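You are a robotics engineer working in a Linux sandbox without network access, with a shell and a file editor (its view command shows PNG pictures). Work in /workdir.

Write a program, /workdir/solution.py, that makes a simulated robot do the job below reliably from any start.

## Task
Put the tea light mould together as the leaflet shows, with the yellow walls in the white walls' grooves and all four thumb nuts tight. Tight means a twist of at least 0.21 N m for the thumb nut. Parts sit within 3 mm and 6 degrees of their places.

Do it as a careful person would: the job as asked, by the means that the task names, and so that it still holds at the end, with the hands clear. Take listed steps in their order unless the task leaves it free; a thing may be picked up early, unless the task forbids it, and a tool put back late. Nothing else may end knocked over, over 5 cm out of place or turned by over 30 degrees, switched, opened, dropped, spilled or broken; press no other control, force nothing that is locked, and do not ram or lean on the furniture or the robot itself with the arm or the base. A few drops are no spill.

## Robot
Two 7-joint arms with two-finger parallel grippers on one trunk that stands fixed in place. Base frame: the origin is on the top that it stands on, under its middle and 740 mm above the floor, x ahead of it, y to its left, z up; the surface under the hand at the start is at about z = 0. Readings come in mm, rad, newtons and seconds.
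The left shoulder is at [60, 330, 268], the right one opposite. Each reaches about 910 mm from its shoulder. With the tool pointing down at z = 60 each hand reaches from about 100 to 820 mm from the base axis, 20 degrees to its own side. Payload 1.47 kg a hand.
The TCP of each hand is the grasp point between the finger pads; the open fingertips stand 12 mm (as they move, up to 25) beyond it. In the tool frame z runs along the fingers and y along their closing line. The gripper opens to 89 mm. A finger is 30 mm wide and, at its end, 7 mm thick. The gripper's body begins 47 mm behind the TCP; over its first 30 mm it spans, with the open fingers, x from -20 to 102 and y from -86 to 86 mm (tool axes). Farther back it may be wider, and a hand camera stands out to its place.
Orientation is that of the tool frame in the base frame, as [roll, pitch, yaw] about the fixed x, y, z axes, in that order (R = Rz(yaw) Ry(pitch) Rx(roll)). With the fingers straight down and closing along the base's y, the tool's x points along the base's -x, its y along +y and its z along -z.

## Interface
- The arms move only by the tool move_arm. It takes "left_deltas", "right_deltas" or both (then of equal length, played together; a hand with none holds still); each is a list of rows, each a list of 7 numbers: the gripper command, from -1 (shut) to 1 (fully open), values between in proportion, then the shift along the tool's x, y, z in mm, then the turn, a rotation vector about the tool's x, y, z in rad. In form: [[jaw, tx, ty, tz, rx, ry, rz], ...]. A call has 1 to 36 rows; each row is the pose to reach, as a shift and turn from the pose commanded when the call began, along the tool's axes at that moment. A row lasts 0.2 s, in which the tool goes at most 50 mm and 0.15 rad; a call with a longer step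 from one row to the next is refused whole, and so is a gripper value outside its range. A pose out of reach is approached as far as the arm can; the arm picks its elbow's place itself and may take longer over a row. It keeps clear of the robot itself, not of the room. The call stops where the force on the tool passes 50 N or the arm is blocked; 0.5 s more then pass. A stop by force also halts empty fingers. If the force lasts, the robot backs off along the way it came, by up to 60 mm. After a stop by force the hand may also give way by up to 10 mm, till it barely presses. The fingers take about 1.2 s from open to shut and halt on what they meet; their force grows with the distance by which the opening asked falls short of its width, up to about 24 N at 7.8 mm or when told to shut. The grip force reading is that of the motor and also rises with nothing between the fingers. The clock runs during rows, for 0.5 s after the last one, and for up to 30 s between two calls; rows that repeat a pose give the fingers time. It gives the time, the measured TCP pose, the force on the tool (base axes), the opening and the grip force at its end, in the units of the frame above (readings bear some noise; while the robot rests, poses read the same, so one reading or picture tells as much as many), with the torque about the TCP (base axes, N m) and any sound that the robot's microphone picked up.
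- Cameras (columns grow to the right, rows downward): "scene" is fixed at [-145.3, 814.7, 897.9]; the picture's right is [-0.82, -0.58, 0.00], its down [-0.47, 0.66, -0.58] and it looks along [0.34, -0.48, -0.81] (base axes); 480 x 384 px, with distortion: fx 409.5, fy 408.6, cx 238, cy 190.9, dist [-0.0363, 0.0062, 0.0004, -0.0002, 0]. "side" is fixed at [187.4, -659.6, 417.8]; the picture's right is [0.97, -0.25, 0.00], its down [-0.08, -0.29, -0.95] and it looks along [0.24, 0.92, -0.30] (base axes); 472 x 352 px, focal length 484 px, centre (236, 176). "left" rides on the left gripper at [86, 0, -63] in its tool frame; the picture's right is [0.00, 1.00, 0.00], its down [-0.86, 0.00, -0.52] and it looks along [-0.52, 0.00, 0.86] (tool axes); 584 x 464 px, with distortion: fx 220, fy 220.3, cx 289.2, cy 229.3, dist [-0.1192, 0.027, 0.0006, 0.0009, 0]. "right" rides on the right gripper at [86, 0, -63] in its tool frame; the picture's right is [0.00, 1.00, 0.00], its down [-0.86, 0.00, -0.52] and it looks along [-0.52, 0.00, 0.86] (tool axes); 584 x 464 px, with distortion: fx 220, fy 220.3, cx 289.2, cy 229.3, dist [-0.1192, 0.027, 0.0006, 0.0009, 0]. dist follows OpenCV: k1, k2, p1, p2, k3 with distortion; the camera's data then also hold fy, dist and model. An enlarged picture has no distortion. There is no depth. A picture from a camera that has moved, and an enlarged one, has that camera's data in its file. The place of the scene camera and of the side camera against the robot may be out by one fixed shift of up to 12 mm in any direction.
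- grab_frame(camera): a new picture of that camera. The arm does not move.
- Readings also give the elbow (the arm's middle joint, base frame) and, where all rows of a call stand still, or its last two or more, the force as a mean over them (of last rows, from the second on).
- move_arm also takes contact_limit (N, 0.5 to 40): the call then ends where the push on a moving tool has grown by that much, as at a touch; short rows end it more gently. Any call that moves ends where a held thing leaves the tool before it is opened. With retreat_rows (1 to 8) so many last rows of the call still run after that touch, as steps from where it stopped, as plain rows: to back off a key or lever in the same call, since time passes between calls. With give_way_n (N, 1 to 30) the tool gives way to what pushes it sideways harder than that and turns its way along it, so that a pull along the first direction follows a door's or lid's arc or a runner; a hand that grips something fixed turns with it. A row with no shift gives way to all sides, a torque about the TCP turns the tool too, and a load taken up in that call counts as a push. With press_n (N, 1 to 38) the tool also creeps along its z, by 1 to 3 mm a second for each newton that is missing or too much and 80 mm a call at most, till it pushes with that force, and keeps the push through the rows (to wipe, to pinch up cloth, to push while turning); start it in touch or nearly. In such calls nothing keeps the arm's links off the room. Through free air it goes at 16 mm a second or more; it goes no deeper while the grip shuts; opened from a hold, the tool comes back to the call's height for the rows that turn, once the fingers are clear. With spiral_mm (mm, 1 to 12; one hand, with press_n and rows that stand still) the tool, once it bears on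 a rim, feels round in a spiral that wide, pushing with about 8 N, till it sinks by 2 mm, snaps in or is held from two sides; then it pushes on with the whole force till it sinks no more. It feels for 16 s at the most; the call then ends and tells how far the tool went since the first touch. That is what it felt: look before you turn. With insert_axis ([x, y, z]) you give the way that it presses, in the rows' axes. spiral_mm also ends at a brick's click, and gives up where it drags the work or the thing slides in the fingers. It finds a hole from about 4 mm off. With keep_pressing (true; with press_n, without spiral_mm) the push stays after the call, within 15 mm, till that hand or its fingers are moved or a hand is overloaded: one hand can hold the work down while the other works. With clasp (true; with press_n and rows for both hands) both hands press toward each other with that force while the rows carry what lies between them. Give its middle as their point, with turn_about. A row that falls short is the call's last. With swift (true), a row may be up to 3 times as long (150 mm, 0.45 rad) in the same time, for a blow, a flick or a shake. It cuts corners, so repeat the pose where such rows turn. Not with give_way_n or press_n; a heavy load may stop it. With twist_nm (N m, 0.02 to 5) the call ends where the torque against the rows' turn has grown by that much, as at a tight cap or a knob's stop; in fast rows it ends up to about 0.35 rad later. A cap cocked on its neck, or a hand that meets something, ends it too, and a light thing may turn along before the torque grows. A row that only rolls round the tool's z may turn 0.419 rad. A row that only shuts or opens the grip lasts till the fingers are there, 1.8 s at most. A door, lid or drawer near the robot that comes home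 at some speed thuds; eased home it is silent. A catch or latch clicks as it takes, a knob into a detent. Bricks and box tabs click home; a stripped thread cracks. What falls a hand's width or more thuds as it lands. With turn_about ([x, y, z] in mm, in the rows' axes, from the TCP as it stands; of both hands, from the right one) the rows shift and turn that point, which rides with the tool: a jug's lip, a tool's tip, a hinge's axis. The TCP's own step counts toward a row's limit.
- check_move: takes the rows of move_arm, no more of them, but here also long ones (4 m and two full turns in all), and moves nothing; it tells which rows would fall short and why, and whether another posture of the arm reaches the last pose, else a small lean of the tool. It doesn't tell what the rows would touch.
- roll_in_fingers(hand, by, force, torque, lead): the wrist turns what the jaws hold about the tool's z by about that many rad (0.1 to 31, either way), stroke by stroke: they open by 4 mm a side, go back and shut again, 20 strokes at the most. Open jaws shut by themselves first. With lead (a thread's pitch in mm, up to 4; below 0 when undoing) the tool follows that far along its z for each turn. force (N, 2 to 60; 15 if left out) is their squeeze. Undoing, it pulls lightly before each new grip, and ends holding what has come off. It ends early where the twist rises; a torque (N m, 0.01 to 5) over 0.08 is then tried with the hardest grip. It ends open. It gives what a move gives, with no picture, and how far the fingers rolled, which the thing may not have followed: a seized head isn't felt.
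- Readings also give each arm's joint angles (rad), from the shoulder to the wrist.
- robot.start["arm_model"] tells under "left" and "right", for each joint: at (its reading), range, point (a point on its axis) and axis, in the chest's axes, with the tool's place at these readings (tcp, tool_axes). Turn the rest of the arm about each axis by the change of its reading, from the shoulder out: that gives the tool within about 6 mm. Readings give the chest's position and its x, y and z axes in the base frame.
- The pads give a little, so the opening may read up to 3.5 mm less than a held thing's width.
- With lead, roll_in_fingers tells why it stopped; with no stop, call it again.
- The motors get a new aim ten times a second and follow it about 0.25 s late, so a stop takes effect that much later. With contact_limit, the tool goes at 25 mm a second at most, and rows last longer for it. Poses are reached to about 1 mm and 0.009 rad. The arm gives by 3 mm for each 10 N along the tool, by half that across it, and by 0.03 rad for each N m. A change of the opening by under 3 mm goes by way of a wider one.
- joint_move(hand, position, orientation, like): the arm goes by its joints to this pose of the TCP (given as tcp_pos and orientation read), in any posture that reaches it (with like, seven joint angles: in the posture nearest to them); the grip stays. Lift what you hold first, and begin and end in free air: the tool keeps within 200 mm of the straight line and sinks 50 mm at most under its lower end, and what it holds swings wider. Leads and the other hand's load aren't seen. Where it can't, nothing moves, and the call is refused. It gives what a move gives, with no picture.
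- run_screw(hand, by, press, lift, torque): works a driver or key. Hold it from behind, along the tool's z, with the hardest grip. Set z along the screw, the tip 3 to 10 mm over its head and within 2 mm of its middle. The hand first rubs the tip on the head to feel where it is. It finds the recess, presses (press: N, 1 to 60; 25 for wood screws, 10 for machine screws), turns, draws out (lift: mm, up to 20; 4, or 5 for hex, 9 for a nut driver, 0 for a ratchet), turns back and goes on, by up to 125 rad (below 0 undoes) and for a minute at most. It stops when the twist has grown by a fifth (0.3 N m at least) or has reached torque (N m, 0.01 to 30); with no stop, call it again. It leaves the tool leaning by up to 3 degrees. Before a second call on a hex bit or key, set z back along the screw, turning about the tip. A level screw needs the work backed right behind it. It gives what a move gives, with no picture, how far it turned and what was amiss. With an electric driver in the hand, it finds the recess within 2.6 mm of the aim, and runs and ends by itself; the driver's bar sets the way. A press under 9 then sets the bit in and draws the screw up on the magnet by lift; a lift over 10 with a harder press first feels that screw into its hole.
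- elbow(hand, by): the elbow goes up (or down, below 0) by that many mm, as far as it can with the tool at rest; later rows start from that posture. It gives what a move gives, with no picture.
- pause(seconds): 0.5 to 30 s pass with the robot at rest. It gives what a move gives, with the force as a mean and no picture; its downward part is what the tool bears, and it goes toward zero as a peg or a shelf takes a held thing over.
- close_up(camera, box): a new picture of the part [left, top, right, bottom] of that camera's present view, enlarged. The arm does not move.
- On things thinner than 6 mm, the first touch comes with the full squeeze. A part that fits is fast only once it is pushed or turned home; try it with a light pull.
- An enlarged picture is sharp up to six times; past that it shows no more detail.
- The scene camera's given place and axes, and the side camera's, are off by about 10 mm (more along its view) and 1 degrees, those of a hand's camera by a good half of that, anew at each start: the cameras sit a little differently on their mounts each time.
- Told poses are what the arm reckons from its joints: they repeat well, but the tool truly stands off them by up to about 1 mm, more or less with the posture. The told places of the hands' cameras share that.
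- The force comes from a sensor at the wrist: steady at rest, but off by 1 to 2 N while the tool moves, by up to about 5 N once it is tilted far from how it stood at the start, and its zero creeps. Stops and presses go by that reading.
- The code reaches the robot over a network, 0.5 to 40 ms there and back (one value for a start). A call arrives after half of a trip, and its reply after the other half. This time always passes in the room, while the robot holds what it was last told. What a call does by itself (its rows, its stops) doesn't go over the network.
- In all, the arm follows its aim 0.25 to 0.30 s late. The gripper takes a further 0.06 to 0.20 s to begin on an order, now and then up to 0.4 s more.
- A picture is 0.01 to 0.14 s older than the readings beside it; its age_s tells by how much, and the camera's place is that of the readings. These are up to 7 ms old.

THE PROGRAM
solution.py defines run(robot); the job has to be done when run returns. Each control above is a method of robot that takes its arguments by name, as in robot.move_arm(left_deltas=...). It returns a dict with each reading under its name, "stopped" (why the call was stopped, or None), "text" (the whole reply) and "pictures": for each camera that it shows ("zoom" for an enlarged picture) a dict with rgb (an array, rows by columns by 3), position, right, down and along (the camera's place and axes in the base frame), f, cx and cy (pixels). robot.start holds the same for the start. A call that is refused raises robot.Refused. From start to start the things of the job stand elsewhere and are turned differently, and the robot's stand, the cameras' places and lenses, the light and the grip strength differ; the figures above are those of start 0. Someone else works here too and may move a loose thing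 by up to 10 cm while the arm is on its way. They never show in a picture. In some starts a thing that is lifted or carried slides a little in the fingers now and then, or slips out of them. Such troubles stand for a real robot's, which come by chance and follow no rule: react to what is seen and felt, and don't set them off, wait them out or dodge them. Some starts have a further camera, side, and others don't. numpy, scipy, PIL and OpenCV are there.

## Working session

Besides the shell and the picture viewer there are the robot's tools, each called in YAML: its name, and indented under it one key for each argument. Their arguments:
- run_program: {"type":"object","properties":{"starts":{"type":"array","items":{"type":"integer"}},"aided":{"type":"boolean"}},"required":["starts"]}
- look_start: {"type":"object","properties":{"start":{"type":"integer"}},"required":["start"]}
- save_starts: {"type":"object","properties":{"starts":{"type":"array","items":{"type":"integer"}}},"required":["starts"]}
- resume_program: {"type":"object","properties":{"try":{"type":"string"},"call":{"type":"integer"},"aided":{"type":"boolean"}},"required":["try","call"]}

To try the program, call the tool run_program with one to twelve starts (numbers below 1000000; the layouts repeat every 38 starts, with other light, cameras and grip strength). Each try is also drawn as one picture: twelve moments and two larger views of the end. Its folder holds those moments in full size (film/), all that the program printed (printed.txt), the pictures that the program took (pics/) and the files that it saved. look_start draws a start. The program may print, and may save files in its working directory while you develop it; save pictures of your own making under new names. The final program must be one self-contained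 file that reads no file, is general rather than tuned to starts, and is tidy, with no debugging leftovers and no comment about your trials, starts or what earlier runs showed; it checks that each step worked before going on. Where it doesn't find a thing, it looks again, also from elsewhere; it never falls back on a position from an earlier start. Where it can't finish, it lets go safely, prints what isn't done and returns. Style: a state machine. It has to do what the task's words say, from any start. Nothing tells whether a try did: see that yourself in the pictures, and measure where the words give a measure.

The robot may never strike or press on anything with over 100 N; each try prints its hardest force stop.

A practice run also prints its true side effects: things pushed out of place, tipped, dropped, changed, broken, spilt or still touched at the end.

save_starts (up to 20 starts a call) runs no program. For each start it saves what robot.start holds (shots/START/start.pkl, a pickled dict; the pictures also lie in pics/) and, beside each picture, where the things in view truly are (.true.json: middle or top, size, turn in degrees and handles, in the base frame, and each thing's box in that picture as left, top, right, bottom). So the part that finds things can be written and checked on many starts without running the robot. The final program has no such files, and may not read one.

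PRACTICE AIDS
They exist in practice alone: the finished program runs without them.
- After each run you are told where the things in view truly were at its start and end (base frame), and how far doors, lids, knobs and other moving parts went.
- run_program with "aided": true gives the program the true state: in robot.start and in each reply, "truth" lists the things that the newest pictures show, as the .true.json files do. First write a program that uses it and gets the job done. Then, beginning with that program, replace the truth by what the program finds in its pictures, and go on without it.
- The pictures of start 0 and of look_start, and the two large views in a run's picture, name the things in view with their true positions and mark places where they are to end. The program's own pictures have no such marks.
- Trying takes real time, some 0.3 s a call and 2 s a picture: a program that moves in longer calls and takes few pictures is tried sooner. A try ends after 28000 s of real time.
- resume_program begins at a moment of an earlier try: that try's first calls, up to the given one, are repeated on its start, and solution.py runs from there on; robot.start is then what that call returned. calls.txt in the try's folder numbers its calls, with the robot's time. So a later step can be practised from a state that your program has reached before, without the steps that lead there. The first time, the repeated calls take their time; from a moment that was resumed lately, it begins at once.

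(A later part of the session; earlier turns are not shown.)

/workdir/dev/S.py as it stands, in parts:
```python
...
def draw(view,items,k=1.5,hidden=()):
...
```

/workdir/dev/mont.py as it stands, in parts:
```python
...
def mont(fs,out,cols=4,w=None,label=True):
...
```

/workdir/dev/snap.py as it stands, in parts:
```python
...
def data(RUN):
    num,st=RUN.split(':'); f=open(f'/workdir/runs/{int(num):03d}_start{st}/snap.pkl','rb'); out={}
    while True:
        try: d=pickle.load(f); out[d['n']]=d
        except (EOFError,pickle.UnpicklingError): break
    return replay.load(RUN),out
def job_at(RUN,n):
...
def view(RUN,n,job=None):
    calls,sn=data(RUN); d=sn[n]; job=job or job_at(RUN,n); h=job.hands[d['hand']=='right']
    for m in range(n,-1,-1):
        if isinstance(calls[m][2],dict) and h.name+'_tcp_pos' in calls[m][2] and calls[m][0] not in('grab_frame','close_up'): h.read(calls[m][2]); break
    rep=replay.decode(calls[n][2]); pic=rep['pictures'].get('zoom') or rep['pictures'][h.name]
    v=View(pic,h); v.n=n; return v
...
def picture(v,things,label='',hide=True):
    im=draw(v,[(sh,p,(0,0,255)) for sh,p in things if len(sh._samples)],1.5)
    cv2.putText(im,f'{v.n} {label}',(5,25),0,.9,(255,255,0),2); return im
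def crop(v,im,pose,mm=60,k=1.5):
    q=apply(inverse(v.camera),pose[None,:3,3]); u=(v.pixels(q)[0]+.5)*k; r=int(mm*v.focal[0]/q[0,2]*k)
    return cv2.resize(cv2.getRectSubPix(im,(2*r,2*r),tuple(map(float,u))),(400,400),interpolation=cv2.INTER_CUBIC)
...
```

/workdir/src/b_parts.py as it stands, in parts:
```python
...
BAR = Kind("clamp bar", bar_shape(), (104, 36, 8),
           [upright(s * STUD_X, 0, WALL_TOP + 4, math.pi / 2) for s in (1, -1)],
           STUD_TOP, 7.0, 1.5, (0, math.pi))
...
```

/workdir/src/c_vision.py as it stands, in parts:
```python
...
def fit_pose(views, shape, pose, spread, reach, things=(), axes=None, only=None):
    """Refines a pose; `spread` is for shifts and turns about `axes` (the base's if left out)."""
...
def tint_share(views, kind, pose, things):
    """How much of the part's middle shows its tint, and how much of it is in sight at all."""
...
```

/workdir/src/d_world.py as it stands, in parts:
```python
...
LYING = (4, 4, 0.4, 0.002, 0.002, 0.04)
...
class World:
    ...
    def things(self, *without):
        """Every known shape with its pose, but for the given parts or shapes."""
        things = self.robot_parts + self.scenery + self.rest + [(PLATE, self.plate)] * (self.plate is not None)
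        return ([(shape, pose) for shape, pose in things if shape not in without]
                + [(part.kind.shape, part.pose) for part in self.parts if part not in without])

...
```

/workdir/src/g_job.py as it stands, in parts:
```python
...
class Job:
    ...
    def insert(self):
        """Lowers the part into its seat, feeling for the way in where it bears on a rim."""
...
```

View /workdir/tmp/a.png

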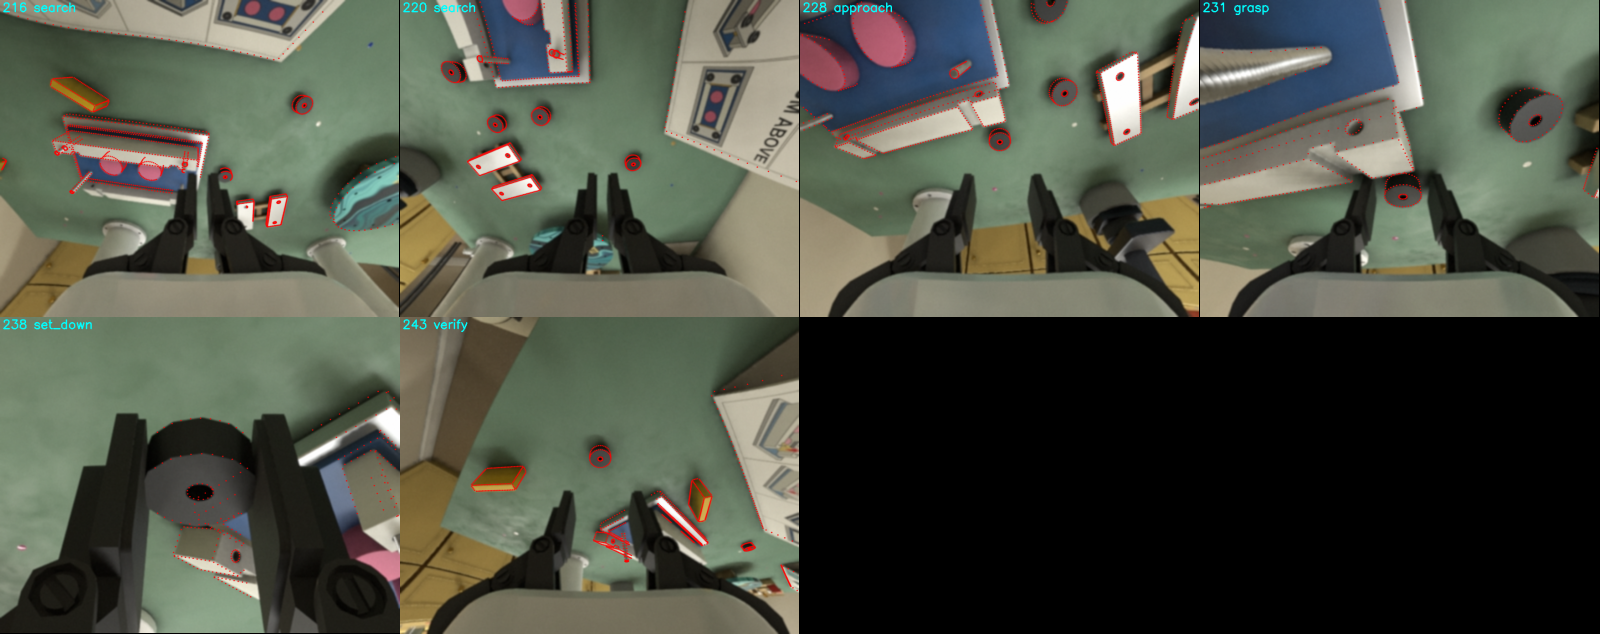

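```bash
cd /workdir && python3 dev/tr.py 37:93 | tail -8; cat runs/037_start93/printed.txt | tail -20; python3 - <<'E'
import sys; sys.path.insert(0,'dev')
import snap
print(sorted(snap.data('37:93')[1])[-10:])
E
```

```text
  File "solution.py", line 2528, in g
    nxt=f(s); res=nxt and nxt.__name__; return nxt
  File "solution.py", line 2244, in approach
    world.phantoms += [(part.kind, part.pose)] * (world.hidden_share(part, view.camera[:3, 3]) < 0.3)
                      ~~~~~~~~~~~~~~~~~~~~~~~~~^~~~~~~~~~~~~~~~~~~~~~~~~~~~~~~~~~~~~~~~~~~~~~~~~~~~~~
TypeError: can't multiply sequence by non-int of type 'numpy.bool'

n456 t582 cpu0.2 approach -> EXC TypeError("can't multiply sequence by non-int of type 'numpy.bool'")
Setback in align: the mould core is not seen as it should be in the fingers
Setback in recover: the arm was stopped in row 1 (left hand): the held thing left the tool; the commanded pose is now the measured one
Setback in align: the held thing left the tool (practice)
Setback in align: the held thing left the tool (practice)
Traceback (most recent call last):
  File "solution.py", line 2498, in run
    try: _run(_Rec(robot))
         ~~~~^^^^^^^^^^^^^
  File "solution.py", line 2475, in run
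    Job(robot).run()
    ~~~~~~~~~~~~~~^^
  File "solution.py", line 1968, in run
    state = state()
  File "solution.py", line 2528, in g
    nxt=f(s); res=nxt and nxt.__name__; return nxt
  File "solution.py", line 2244, in approach
    world.phantoms += [(part.kind, part.pose)] * (world.hidden_share(part, view.camera[:3, 3]) < 0.3)
                      ~~~~~~~~~~~~~~~~~~~~~~~~~^~~~~~~~~~~~~~~~~~~~~~~~~~~~~~~~~~~~~~~~~~~~~~~~~~~~~~
TypeError: can't multiply sequence by non-int of type 'numpy.bool'

[420, 425, 429, 433, 437, 442, 446, 450, 454, 463]
```

```bash
cd /workdir && cat src/c_vision.py
```

```text
# ----------------------------------------------------------------------------
# Pictures
# ----------------------------------------------------------------------------

def ramp(values, low, high):
    return np.clip((values - low) / (high - low), 0, 1)


def log_colour(rgb):
    """Redness, blueness (both against green) and brightness; exposure changes only the last."""
    logs = np.log(rgb + 6.0)
    return np.dstack([logs[..., 0] - logs[..., 1], logs[..., 2] - logs[..., 1], logs.mean(axis=2)])


def camera_pose(picture):
    axes = np.column_stack([picture["right"], picture["down"], picture["along"]])
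    return frame(Rotation.from_matrix(axes).as_matrix(), picture["position"])


class Lens:
    def __init__(self, picture):
        self.size = np.array(picture["rgb"].shape[1::-1])
        self.focal = np.array([picture["f"], picture.get("fy", picture["f"])])
        self.centre = np.array([picture["cx"], picture["cy"]]) - 0.5
        self.distortion = picture.get("dist")

    def pixels(self, points):
        """Where points of the camera frame appear."""
        flat = points[..., :2] / np.maximum(points[..., 2:], 1.0)
        if self.distortion is not None:
            k1, k2, p1, p2, _ = self.distortion
            x, y = flat[..., 0], flat[..., 1]
            r2 = x * x + y * y
            radial = 1 + k1 * r2 + k2 * r2 * r2
            flat = np.stack([x * radial + 2 * p1 * x * y + p2 * (r2 + 2 * x * x),
                             y * radial + p1 * (r2 + 2 * y * y) + 2 * p2 * x * y], axis=-1)
        return flat * self.focal + self.centre

    def rays(self, stride):
        """Directions in the camera frame, with z = 1, through a grid of pixels."""
        pixels = np.dstack(np.meshgrid(*(np.arange(0.0, n, stride) for n in self.size)))
        rays = np.dstack([(pixels - self.centre) / self.focal, np.ones(pixels.shape[:2])])
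        for _ in range(8):
            rays[..., :2] -= 0.7 * (self.pixels(rays) - pixels) / self.focal
        return rays

    def shows(self, points, border=2):
        pixels = self.pixels(points)
        return (points[..., 2] > 20) & ((pixels > border) & (pixels < self.size - 1 - border)).all(axis=-1)


def sample(image, pixels):
    pixels = np.clip(pixels, -1e4, 1e4).astype(np.float32)
    return cv2.remap(image, pixels[..., 0], pixels[..., 1], cv2.INTER_LINEAR, borderMode=cv2.BORDER_REPLICATE)


class View(Lens):
    """A picture from a hand's camera, with the pose and opening of that hand."""

    def __init__(self, picture, hand):
        super().__init__(picture)
        self.hand = hand
        self.tool = frame(camera_pose(picture)[:3, :3] @ hand.told_mount[:3, :3].T, hand.tool[:3, 3])
        self.fingers = gripper(round(hand.opening), False)
        self.rgb = cv2.GaussianBlur(picture["rgb"].astype(np.float32), (0, 0), 0.7)
        self._tints = {}

    @property
    def camera(self):
        return self.tool @ self.hand.mount

    def blockers(self, things, margin=1.5):
        return [(self.fingers, self.tool, 2.0 if self.hand.calibrated else 7.0)] + [(*t, margin) for t in things]

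    def sees(self, points, things):
        camera = self.camera
        seen = self.shows(apply(inverse(camera), points))
        for shape, pose, margin in self.blockers(things):
            seen[seen] = ~shape.hides(pose, camera[:3, 3], points[seen], margin)
        return seen

    def background(self, things, floor, tint, stride, far=1500.0):
        """Small pictures of what is known: its depth, and where it could be taken for the tint."""
        eye, ends = self.camera[:3, 3], apply(self.camera, far * self.rays(stride))
        ground = eye + (ends - eye) * eye[2] / np.maximum(eye[2] - ends[..., 2:], 1.0)
        depth, alike = np.ones(ends.shape[:2]), (floor.margin(ground) < -40) & (tint in (PALE, METAL))
        for shape, pose, margin in self.blockers(things, 1.0):
            hits = shape.first_hit(pose, eye, ends.reshape(-1, 3), margin).reshape(depth.shape)
            alike = np.where(hits < depth, tint in shape.tints, alike)
            depth = np.minimum(depth, hits)
        return far * depth, alike

    def values(self, image, points):
        return sample(image, self.pixels(apply(inverse(self.camera), points))[None])[0]

    def table_colour(self):
        """The commonest colour of the table ahead of the robot."""
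        points = np.array(list(itertools.product(range(150, 460, 6), range(-300, 400, 6), [0.0])))
        colours = self.values(log_colour(cv2.GaussianBlur(self.rgb, (0, 0), 1.0)), points[self.sees(points, [])])
        counts, *bins = np.histogram2d(*colours[:, :2].T, 80, [(-1, 1)] * 2)
        peak = np.unravel_index(cv2.GaussianBlur(counts, (0, 0), 1.2).argmax(), counts.shape)
        commonest = [edges[i:i + 2].mean() for edges, i in zip(bins, peak)]
        return np.median(colours[np.linalg.norm(colours[:, :2] - commonest, axis=1) < 0.08], axis=0)

    def colour(self):
        return (log_colour(cv2.GaussianBlur(self.rgb, (0, 0), 0.6)) - self.hand.table_colour).astype(np.float32)

    def tint(self, which):
        """How well each pixel agrees with the tint, from 0 to 1."""
        if which not in self._tints:
            red, blue, light = cv2.split(self.colour)
            grey = ramp(red, 0.05, 0.12) * ramp(red, 0.42, 0.32) * ramp(blue, -0.08, 0.0) * ramp(blue, 0.42, 0.3)
            self._tints[which] = {
                BLUE: lambda: ramp(blue, 0.25, 0.42) * ramp(red, 0.25, 0.1),
                PINK: lambda: ramp(red, 0.36, 0.56) * ramp(blue, 0.0, 0.2),
                YELLOW: lambda: 0.6 * ramp(blue, -0.05, -0.25) * ramp(red, 0.12, 0.24) + 0.4 * ramp(blue, -0.3, -0.6),
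                PALE: lambda: grey * ramp(light, -0.5, -0.1),
                METAL: lambda: grey * ramp(light, -0.7, -0.3),
                DARK: lambda: (np.maximum(grey, ramp(light, -0.8, -1.1) * ramp(np.abs(blue), 0.35, 0.22))
                               * (0.65 * ramp(light, 0.45, 0.15) + 0.35 * ramp(light, 0.0, -0.35))),
                NOT_TABLE: lambda: np.maximum(ramp(np.hypot(red, blue), 0.1, 0.2), ramp(light, 0.55, 0.8)),
                HOLE: lambda: light * 3,
            }[which]().astype(np.float32)
        return self._tints[which]


# ----------------------------------------------------------------------------
# Fitting a shape to the edges in pictures
# ----------------------------------------------------------------------------

class EdgeMatches:
    """For each visible edge point of a shape, the few likeliest picture edges across it."""

    def __init__(self, view, shape, camera, pose, things, reach, only):
        points, tangents, outward, tints, outline = shape.visible_edges(
            pose, camera[:3, 3], view.blockers(things))
        seen_as = inverse(camera) @ pose
        keep = view.shows(apply(seen_as, points), 4)
        if only is not None:
            keep &= np.isin(tints, only) & outline
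        self.view, self.points, self.count = view, points[keep], int(keep.sum())
        if not self.count:
            return
        tints, self.outline = tints[keep], outline[keep]
        self.pixels = view.pixels(apply(seen_as, self.points))
        along = unit(view.pixels(apply(seen_as, self.points + 0.1 * tangents[keep])) - self.pixels)
        self.across = np.c_[along[:, 1], -along[:, 0]]
        outside = view.pixels(apply(seen_as, self.points + 0.1 * outward[keep])) - self.pixels
        self.across *= np.where(np.sum(self.across * outside, axis=1) < 0, -1, 1)[:, None]
        self.scale = view.focal[0] / apply(seen_as, self.points)[:, 2]
        self._find_edges(along, tints, reach)

    def _find_edges(self, along, tints, reach, choices=4, flank=3):
        span = int(min(reach * self.scale.max(), 120)) + flank + 3
        steps = np.arange(-span, span + 1.0)
        grid = self.pixels[:, None] + steps[None, :, None] * self.across[:, None]
        slides = [k * along[:, None] for k in (-2, -1, 0, 1, 2)]
        profile = np.mean([sample(self.view.rgb, grid + slide) for slide in slides], axis=0)
        slope = np.linalg.norm(np.gradient(profile, axis=1), axis=2)
        contrast = slope / (profile.mean(axis=2) + 25)
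        tinted = np.zeros(slope.shape)
        for tint in set(tints):
            tinted[tints == tint] = sample(self.view.tint(tint), grid[tints == tint])
        inner, outer = np.roll(tinted, flank, axis=1), np.roll(tinted, -flank, axis=1)
        agrees = np.where(self.outline[:, None], np.maximum(inner - outer, 0.45 * np.minimum(inner, outer)),
                          0.7 * np.minimum(inner, outer))
        agrees = np.where((tints == HOLE)[:, None], inner - outer, agrees)
        before, after = np.roll(slope, 1, axis=1), np.roll(slope, -1, axis=1)
        usable = (slope > before) & (slope >= after) & (abs(steps) <= span - flank)
        usable &= ((grid > 1) & (grid < self.view.size - 2)).all(axis=2)
        weight = usable * (0.08 + 0.92 * np.clip(agrees, 0, 1)) * contrast ** 2 / (contrast ** 2 + 0.022 ** 2)
        where = steps + 0.5 * (before - after) / np.minimum(before - 2 * slope + after, -1e-6)
        best = np.argsort(-weight, axis=1)[:, :choices]
        self.weights = np.take_along_axis(weight, best, axis=1)
        self.offsets = np.take_along_axis(where, best, axis=1) / self.scale[:, None]

    def moved(self, camera, pose):
        """How far each point has moved across its edge under other poses, in mm."""
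        pixels = self.view.pixels(apply(inverse(camera) @ pose, self.points))
        return np.sum((pixels - self.pixels) * self.across, axis=1) / self.scale


class Fit:
    """Finds the parameters with which `model(parameters, view)` -> (camera, pose) explains the edges.

    `spread` is how far each parameter is expected to be off, and `reach` how far (mm) an edge may be.
    """

    def __init__(self, views, shape, model, spread, reach, things=(), only=None, explore=True):
        self.spread = np.asarray(spread, float)
        self.parameters = np.zeros(len(spread))
        self.support, self.score, self.merit, self.count = 0.0, 0.0, 0.0, 0
        for stage in range(3):
            self.matches = [EdgeMatches(v, shape, *model(self.parameters, v), things, reach, only) for v in views]
            self.matches = [m for m in self.matches if m.count]
            if sum(m.count for m in self.matches) < 10:
                return
            self._improve(model, reach, explore and stage < 2 and reach > 1.5)
            reach = max(reach / 3, 1.0)

    def _improve(self, model, reach, explore):
        offsets = np.vstack([m.offsets for m in self.matches])
        weights = np.vstack([m.weights for m in self.matches])
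        finest = np.maximum(0.3, 0.7 / np.concatenate([m.scale for m in self.matches]))[:, None]
        probes = np.diag(self.spread) * 0.01
        slopes = np.array([np.concatenate([m.moved(*model(self.parameters + probe, m.view)) for m in self.matches])
                           for probe in probes]).T / 0.01
        start, step = self.parameters / self.spread, np.zeros(len(self.spread))

        def agreement(steps, width):
            misses = offsets - (steps @ slopes.T)[..., None]
            return weights * np.exp(-0.5 * (misses / np.maximum(width, finest)) ** 2), misses

        widths = [reach / 2, reach / 3, reach / 5, reach / 8]
        if explore:
            rng = np.random.default_rng(0)
            size = min(1.0, reach / np.abs(slopes).mean(axis=0).max() / 2)
            for shrink in (1.0, 0.5, 0.25):
                trials = step + size * shrink * np.vstack([0 * step, rng.normal(size=(300, len(step)))])
                scores = agreement(trials, reach * shrink / 5)[0].max(axis=2).mean(axis=1)
                step = trials[np.argmax(scores - 0.004 * np.sum((start + trials) ** 2, axis=1))]
            widths = [reach / 10]
        rows = np.arange(len(offsets))
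        for width in 2 * widths[:1] + widths + 4 * [0.0]:
            fits, misses = agreement(step, width)
            best = fits.argmax(axis=1)
            trust = fits[rows, best] / (1.5 * finest[:, 0]) ** 2
            normal = slopes.T @ (slopes * trust[:, None]) + np.eye(len(step))
            step = step + np.linalg.solve(normal, slopes.T @ (trust * misses[rows, best]) - start - step)
        self.parameters = self.parameters + step * self.spread
        found = agreement(step, 1.7 * finest)[0].max(axis=1)
        telling = np.concatenate([m.outline for m in self.matches])
        self.count, self.score = int(telling.sum()), float(found.mean())
        self.support = float(np.mean(found[telling] > 0.15)) if self.count else 0.0
        self.merit = self.score * math.sqrt(self.count)


def fit_pose(views, shape, pose, spread, reach, things=(), axes=None, only=None):
    """Refines a pose; `spread` is for shifts and turns about `axes` (the base's if left out)."""
    pivot = frame(None if axes is None else axes[:3, :3], pose[:3, 3])
    rest = inverse(pivot) @ pose
    fit = Fit(views, shape, lambda x, view: (view.camera, pivot @ nudge(x) @ rest), spread, reach, things, only)
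    fit.pose = pivot @ nudge(fit.parameters) @ rest
    return fit


def tint_share(views, kind, pose, things):
    """How much of the part's middle shows its tint, and how much of it is in sight at all."""
    middle = kind.edges[:, :3].mean(axis=0)
    inner = kind.edges[::max(1, len(kind.edges) // 40), :3] - middle
    points = apply(pose, middle + np.vstack([0.8 * inner, 0.6 * inner]))
    shares, sight = [], 0.0
    for view in views:
        seen = view.sees(points, things)
        if seen.any():
            shares.append(view.values(view.tint(kind.tint), points[seen]))
            sight = max(sight, seen.mean())
    return (float(np.concatenate(shares).mean()), sight) if shares else (0.0, 0.0)


def lies_flipped(views, kind, pose, things):
    """Whether the marks show the part to be the other way round."""
    verdict = 0.0
    for view, mark, (sign, place) in itertools.product(views, kind.marks, ((-1, pose), (1, pose @ kind.flip))):
        eye, count = view.camera[:3, 3], len(mark.points)
        points = apply(place, np.vstack([mark.points, mark.plain]))
        sight = eye - points[0]
        square_on = unit(sight) @ place[:3, :3] @ mark.facing
        seen = view.sees(points, things) & ~kind.shape.hides(place, eye, points, -0.8)
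        if square_on > 0.25 and seen[:count].mean() > 0.6 and seen[count:].mean() > 0.4:
            colours = view.values(view.colour, points)
            contrast = np.abs(colours[:count][seen[:count]].mean(axis=0)
                              - np.median(colours[count:][seen[count:]], axis=0)) @ mark.channels
            verdict += sign * (contrast - 0.2) * square_on * view.focal[0] / np.linalg.norm(sight)
    return verdict > 0


# ----------------------------------------------------------------------------
# Searching the table for a flat outline at a known height
# ----------------------------------------------------------------------------

NO_EDGE = (0.3, 0.0, 0.3)       # the edge tensor that is assumed where no camera sees the table


class Pattern:
    """Points that should show a tint, points that should not, and edge points with their normals."""

    def __init__(self, tint, height, inside, outside, edges, normals, yaws):
        self.tint, self.height, self.yaws = tint, height, yaws
        self.inside, self.outside, self.edges, self.normals = map(np.array, (inside, outside, edges, normals))

    @classmethod
    def of_outline(cls, outline, tint, height):
        ahead = np.roll(outline, -1, axis=0)
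        edges, normals = [], []
        for a, b in zip(outline, ahead):
            count = 1 if len(outline) > 4 else int(np.clip(np.linalg.norm(b - a) / 7, 4, 9))
            edges += [a + (b - a) * part for part in (np.arange(count) + 0.5) / count]
            normals += [unit(np.array([b[1] - a[1], a[0] - b[0]]))] * count
        edges, normals = np.array(edges), np.array(normals)
        extent = outline.max(axis=0)
        inside = edges * (1 - np.minimum(5, 0.45 * extent) / extent)
        turns = 1 if len(outline) > 4 else int(np.clip(extent[0], 30, 90))
        return cls(tint, height, inside, edges + 6 * normals, edges, normals, np.arange(turns) * math.pi / turns)


class TopMap:
    """The pictures of several views, laid over each other on a level plane."""

    def __init__(self, views, height, tint, things, area, cell=2.0):
        self.corner, self.cell = np.array(area[0], float), cell
        counts = (np.ceil((np.array(area[1]) - self.corner) / cell / 3) * 3).astype(int)
        x, y = np.meshgrid(*(self.corner[k] + cell * np.arange(counts[k]) for k in (0, 1)))
        plane = np.dstack([x, y, np.full(x.shape, height)])
        coarse = plane[1::3, 1::3]
        total, self.fill, self.tensor = np.zeros(x.shape), np.zeros(x.shape), np.zeros((*x.shape, 3))
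        for view in views:
            seen = view.sees(coarse.reshape(-1, 3), things).reshape(coarse.shape[:2])
            points = apply(inverse(view.camera), plane)
            steepness = (view.camera[2, 3] - height) / np.linalg.norm(points, axis=2)
            weight = np.kron(seen, np.ones((3, 3))) * steepness ** 4
            pixels = view.pixels(points)
            rgb = sample(view.rgb, pixels)
            gx, gy = (cv2.Sobel(rgb, -1, *order) / (8 * (rgb.mean(axis=2, keepdims=True) + 25))
                      for order in ((1, 0), (0, 1)))
            tensor = np.dstack([(gx * gx).sum(axis=2), (gx * gy).sum(axis=2), (gy * gy).sum(axis=2)])
            tensor /= tensor[..., :1] + tensor[..., 2:] + 0.07 ** 2
            self.tensor += tensor * weight[..., None]
            self.fill += sample(view.tint(tint), pixels) * weight
            total += weight
        self.seen = total > 0.02
        self.fill = np.where(self.seen, self.fill / np.maximum(total, 1e-6), 0.5)
        self.tensor = np.where(self.seen[..., None], self.tensor / np.maximum(total, 1e-6)[..., None], NO_EDGE)

    def matches(self, pattern, limit, spacing):
        """The best placings of the pattern, as upright poses at height zero."""
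        pad = int(np.linalg.norm(pattern.outside, axis=1).max() / self.cell) + 2
        fill = np.pad(self.fill, pad, constant_values=0.5)
        tensor = np.dstack([np.pad(self.tensor[..., k], pad, constant_values=v) for k, v in enumerate(NO_EDGE)])
        width, fill, tensor = fill.shape[1], fill.ravel(), tensor.reshape(-1, 3)
        tinted = cv2.dilate((self.seen & (self.fill > 0.6)).astype(np.uint8), np.ones((5, 5)))
        centres = np.flatnonzero(np.pad(tinted, pad))
        found = []
        for yaw in pattern.yaws:
            turn = upright(0, 0, 0, yaw)[:2, :2].T
            inner, outer, edges = (np.rint(points @ turn / self.cell).astype(int) @ (1, width)
                                   for points in (pattern.inside, pattern.outside, pattern.edges))
            spots = centres[fill[centres[:, None] + inner[::4]].mean(axis=1) > 0.5]
            spots = spots[fill[spots[:, None] + outer[::3]].mean(axis=1) < 0.85]
            inside, outside = (fill[spots[:, None] + offsets].mean(axis=1) for offsets in (inner, outer))
            likely = (inside > 0.55) & (outside < 0.8)
            spots, score = spots[likely], (inside * (1 - 0.7 * outside))[likely]
            nx, ny = (pattern.normals @ turn).T
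            score *= np.einsum("ijk,jk->i", tensor[spots[:, None] + edges], np.c_[nx * nx, 2 * nx * ny, ny * ny])
            score /= len(edges)
            places = (np.c_[spots % width, spots // width] - pad) * self.cell + self.corner
            found.append(np.c_[places, np.full(len(spots), yaw), score][score > 0.12])
        found, poses = np.vstack(found), []
        while len(found) and len(poses) < limit:
            x, y, yaw, _ = found[found[:, 3].argmax()]
            poses.append(upright(x, y, 0, yaw))
            local = (found[:, :2] - (x, y)) @ poses[-1][:2, :2]
            found = found[(np.abs(local) > spacing).any(axis=1)]
        return poses


# ----------------------------------------------------------------------------
# Searching the space round a spot for a part that may lie any way up
# ----------------------------------------------------------------------------

class TintedSpace:
    """For each cell of space, how well the views that see it agree on a tint."""

    CELL, RADIUS, HEIGHT, STRIDE = 3.0, 240.0, 135.0, 2

    def __init__(self, views, tint, things, floor, spot):
        self.corner = np.r_[spot[:2, 3] - self.RADIUS, -self.CELL + 1]
        counts = (np.array([2 * self.RADIUS, 2 * self.RADIUS, self.HEIGHT]) / self.CELL).astype(int)
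        cells = self.corner + self.CELL * np.indices(counts).reshape(3, -1, counts[2]).transpose(1, 2, 0)
        total, fill = np.zeros(cells.shape[:2]), np.zeros(cells.shape[:2])
        for view in views:
            depth, alike = view.background(things, floor, tint, self.STRIDE)
            points = apply(inverse(view.camera), cells)
            pixels = view.pixels(points)
            column, row = np.clip(np.rint(pixels / self.STRIDE), 0, np.flip(depth.shape) - 1).astype(int).T
            seen = view.shows(points) & (points[..., 2] < depth[row, column].T + self.CELL)
            fill += seen * sample(view.tint(tint), pixels) * np.where(alike[row, column].T, 0.75, 1.0)
            total += seen
        self.fill = np.zeros(counts)
        self.fill[1:-1, 1:-1, 1:-1] = ((fill / np.maximum(total, 2)) ** 2).reshape(counts)[1:-1, 1:-1, 1:-1]

    def at(self, points):
        cells = np.clip(np.rint((points - self.corner) / self.CELL), 0, np.array(self.fill.shape) - 1).astype(int)
        return self.fill[cells[..., 0], cells[..., 1], cells[..., 2]]

    def matches(self, kind, limit):
        """Poses in which the part's edges lie just inside the tinted space, from an annealed random search."""
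        rng, tinted = np.random.default_rng(0), np.argwhere(self.fill > 0.4)
        if len(tinted) < 20:
            return []
        edges = kind.edges[rng.permutation(len(kind.edges))[:48]]
        outward = unit(edges[:, 6:9] + edges[:, 9:12])
        inner, outer = edges[:, :3] - 2.0 * outward, edges[:, :3] + 4.5 * outward

        def rate(turns, places):
            inside, outside = (self.at(points @ turns.transpose(0, 2, 1) + places[:, None]).mean(axis=1)
                               for points in (inner, outer))
            return inside - 0.5 * outside

        count, odds = 40000, self.fill[tuple(tinted.T)] ** 7
        places = self.corner + self.CELL * rng.choice(tinted, count, p=odds / odds.sum())
        lean = rng.normal(size=(count, 3)) * rng.choice((0.0, 0.15, 0.6), size=(count, 1))
        stances = Rotation.create_group("O")[rng.integers(24, size=count)]
        turns = (Rotation.from_rotvec(rng.uniform(0, 7, (count, 1)) * UP) * Rotation.from_rotvec(lean)
                 * stances).as_matrix()
        for keep, step in zip(np.geomspace(600, 80, 12).astype(int), np.geomspace(6, 0.8, 12)):
            scores = rate(turns, places)
            best = distinct(turns, places, scores, kind, keep, step)
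            turns, places = np.repeat(turns[best], 25, axis=0), np.repeat(places[best], 25, axis=0)
            moves = step * rng.normal(size=(len(places), 6)) * (np.arange(len(places)) % 25 > 0)[:, None]
            turns = turns @ Rotation.from_rotvec(moves[:, 3:] * turn_per_mm(kind)).as_matrix()
            places = places + 0.7 * moves[:, :3]
        scores = rate(turns, places)
        return [frame(turns[i], places[i]) for i in distinct(turns, places, scores, kind, limit, 7) if scores[i] > 0.2]


def turn_per_mm(kind):
    """The turns about the part's own axes that move its corners by a millimetre."""
    return 2 / np.sqrt(kind.size @ kind.size - kind.size ** 2)


def distinct(turns, places, scores, kind, limit, spacing):
    """The indices of the best placings, but for those that are like a better one or among too many better ones."""
    order = np.argsort(-scores)[:20 * limit + 2000]
    spans = np.einsum("nij,j,nkj->nik", turns[order], kind.size / 2, turns[order]).reshape(-1, 9)
    keys, chosen = np.c_[places[order], 0.7 * spans], []
    crowd = np.zeros(len(order))
    while len(order) and len(chosen) < limit:
        chosen.append(order[0])
        crowd += np.linalg.norm(keys[:, :3] - keys[0, :3], axis=1) < 20 + kind.length / 3
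        apart = (np.linalg.norm(keys - keys[0], axis=1) > spacing) & (crowd < max(limit / 5, 5))
        order, keys, crowd = order[apart], keys[apart], crowd[apart]
    return chosen
```

```bash
cd /workdir && python3 - <<'E'
import sys; sys.path.insert(0,'dev')
from snap import *
RUN='37:93'; ims=[]
j=job_at(RUN,463); p=j.part; print(p.pose.round(2))
for n in (442,446,450,454,463):
    v=view(RUN,n,j); im=picture(v,j.world.things(),str(n)); ims.append(crop(v,im,p.pose,90))
v=view(RUN,463,j); w=j.world; th=w.things(p)
fit=fit_pose([v],BAR.shape,p.pose,LYING,9,th); print(fit.support,fit.count,fit.score,fit.parameters,tint_share([v],BAR,p.pose,th))
ims.append(crop(v,draw(v,[],1.5),p.pose,90))
mont(ims,'tmp/a.png',3,450)
E
```

```text
[[  0.88  -0.48   0.05 268.93]
 [  0.31   0.64   0.7   19.07]
 [ -0.37  -0.6    0.71  83.38]
 [  0.     0.     0.     1.  ]]
0.16129032258064516 124 0.09685425135789755 [-1.68  2.    0.02  0.   -0.    0.02] (0.578109622001648, np.float64(0.975))
```

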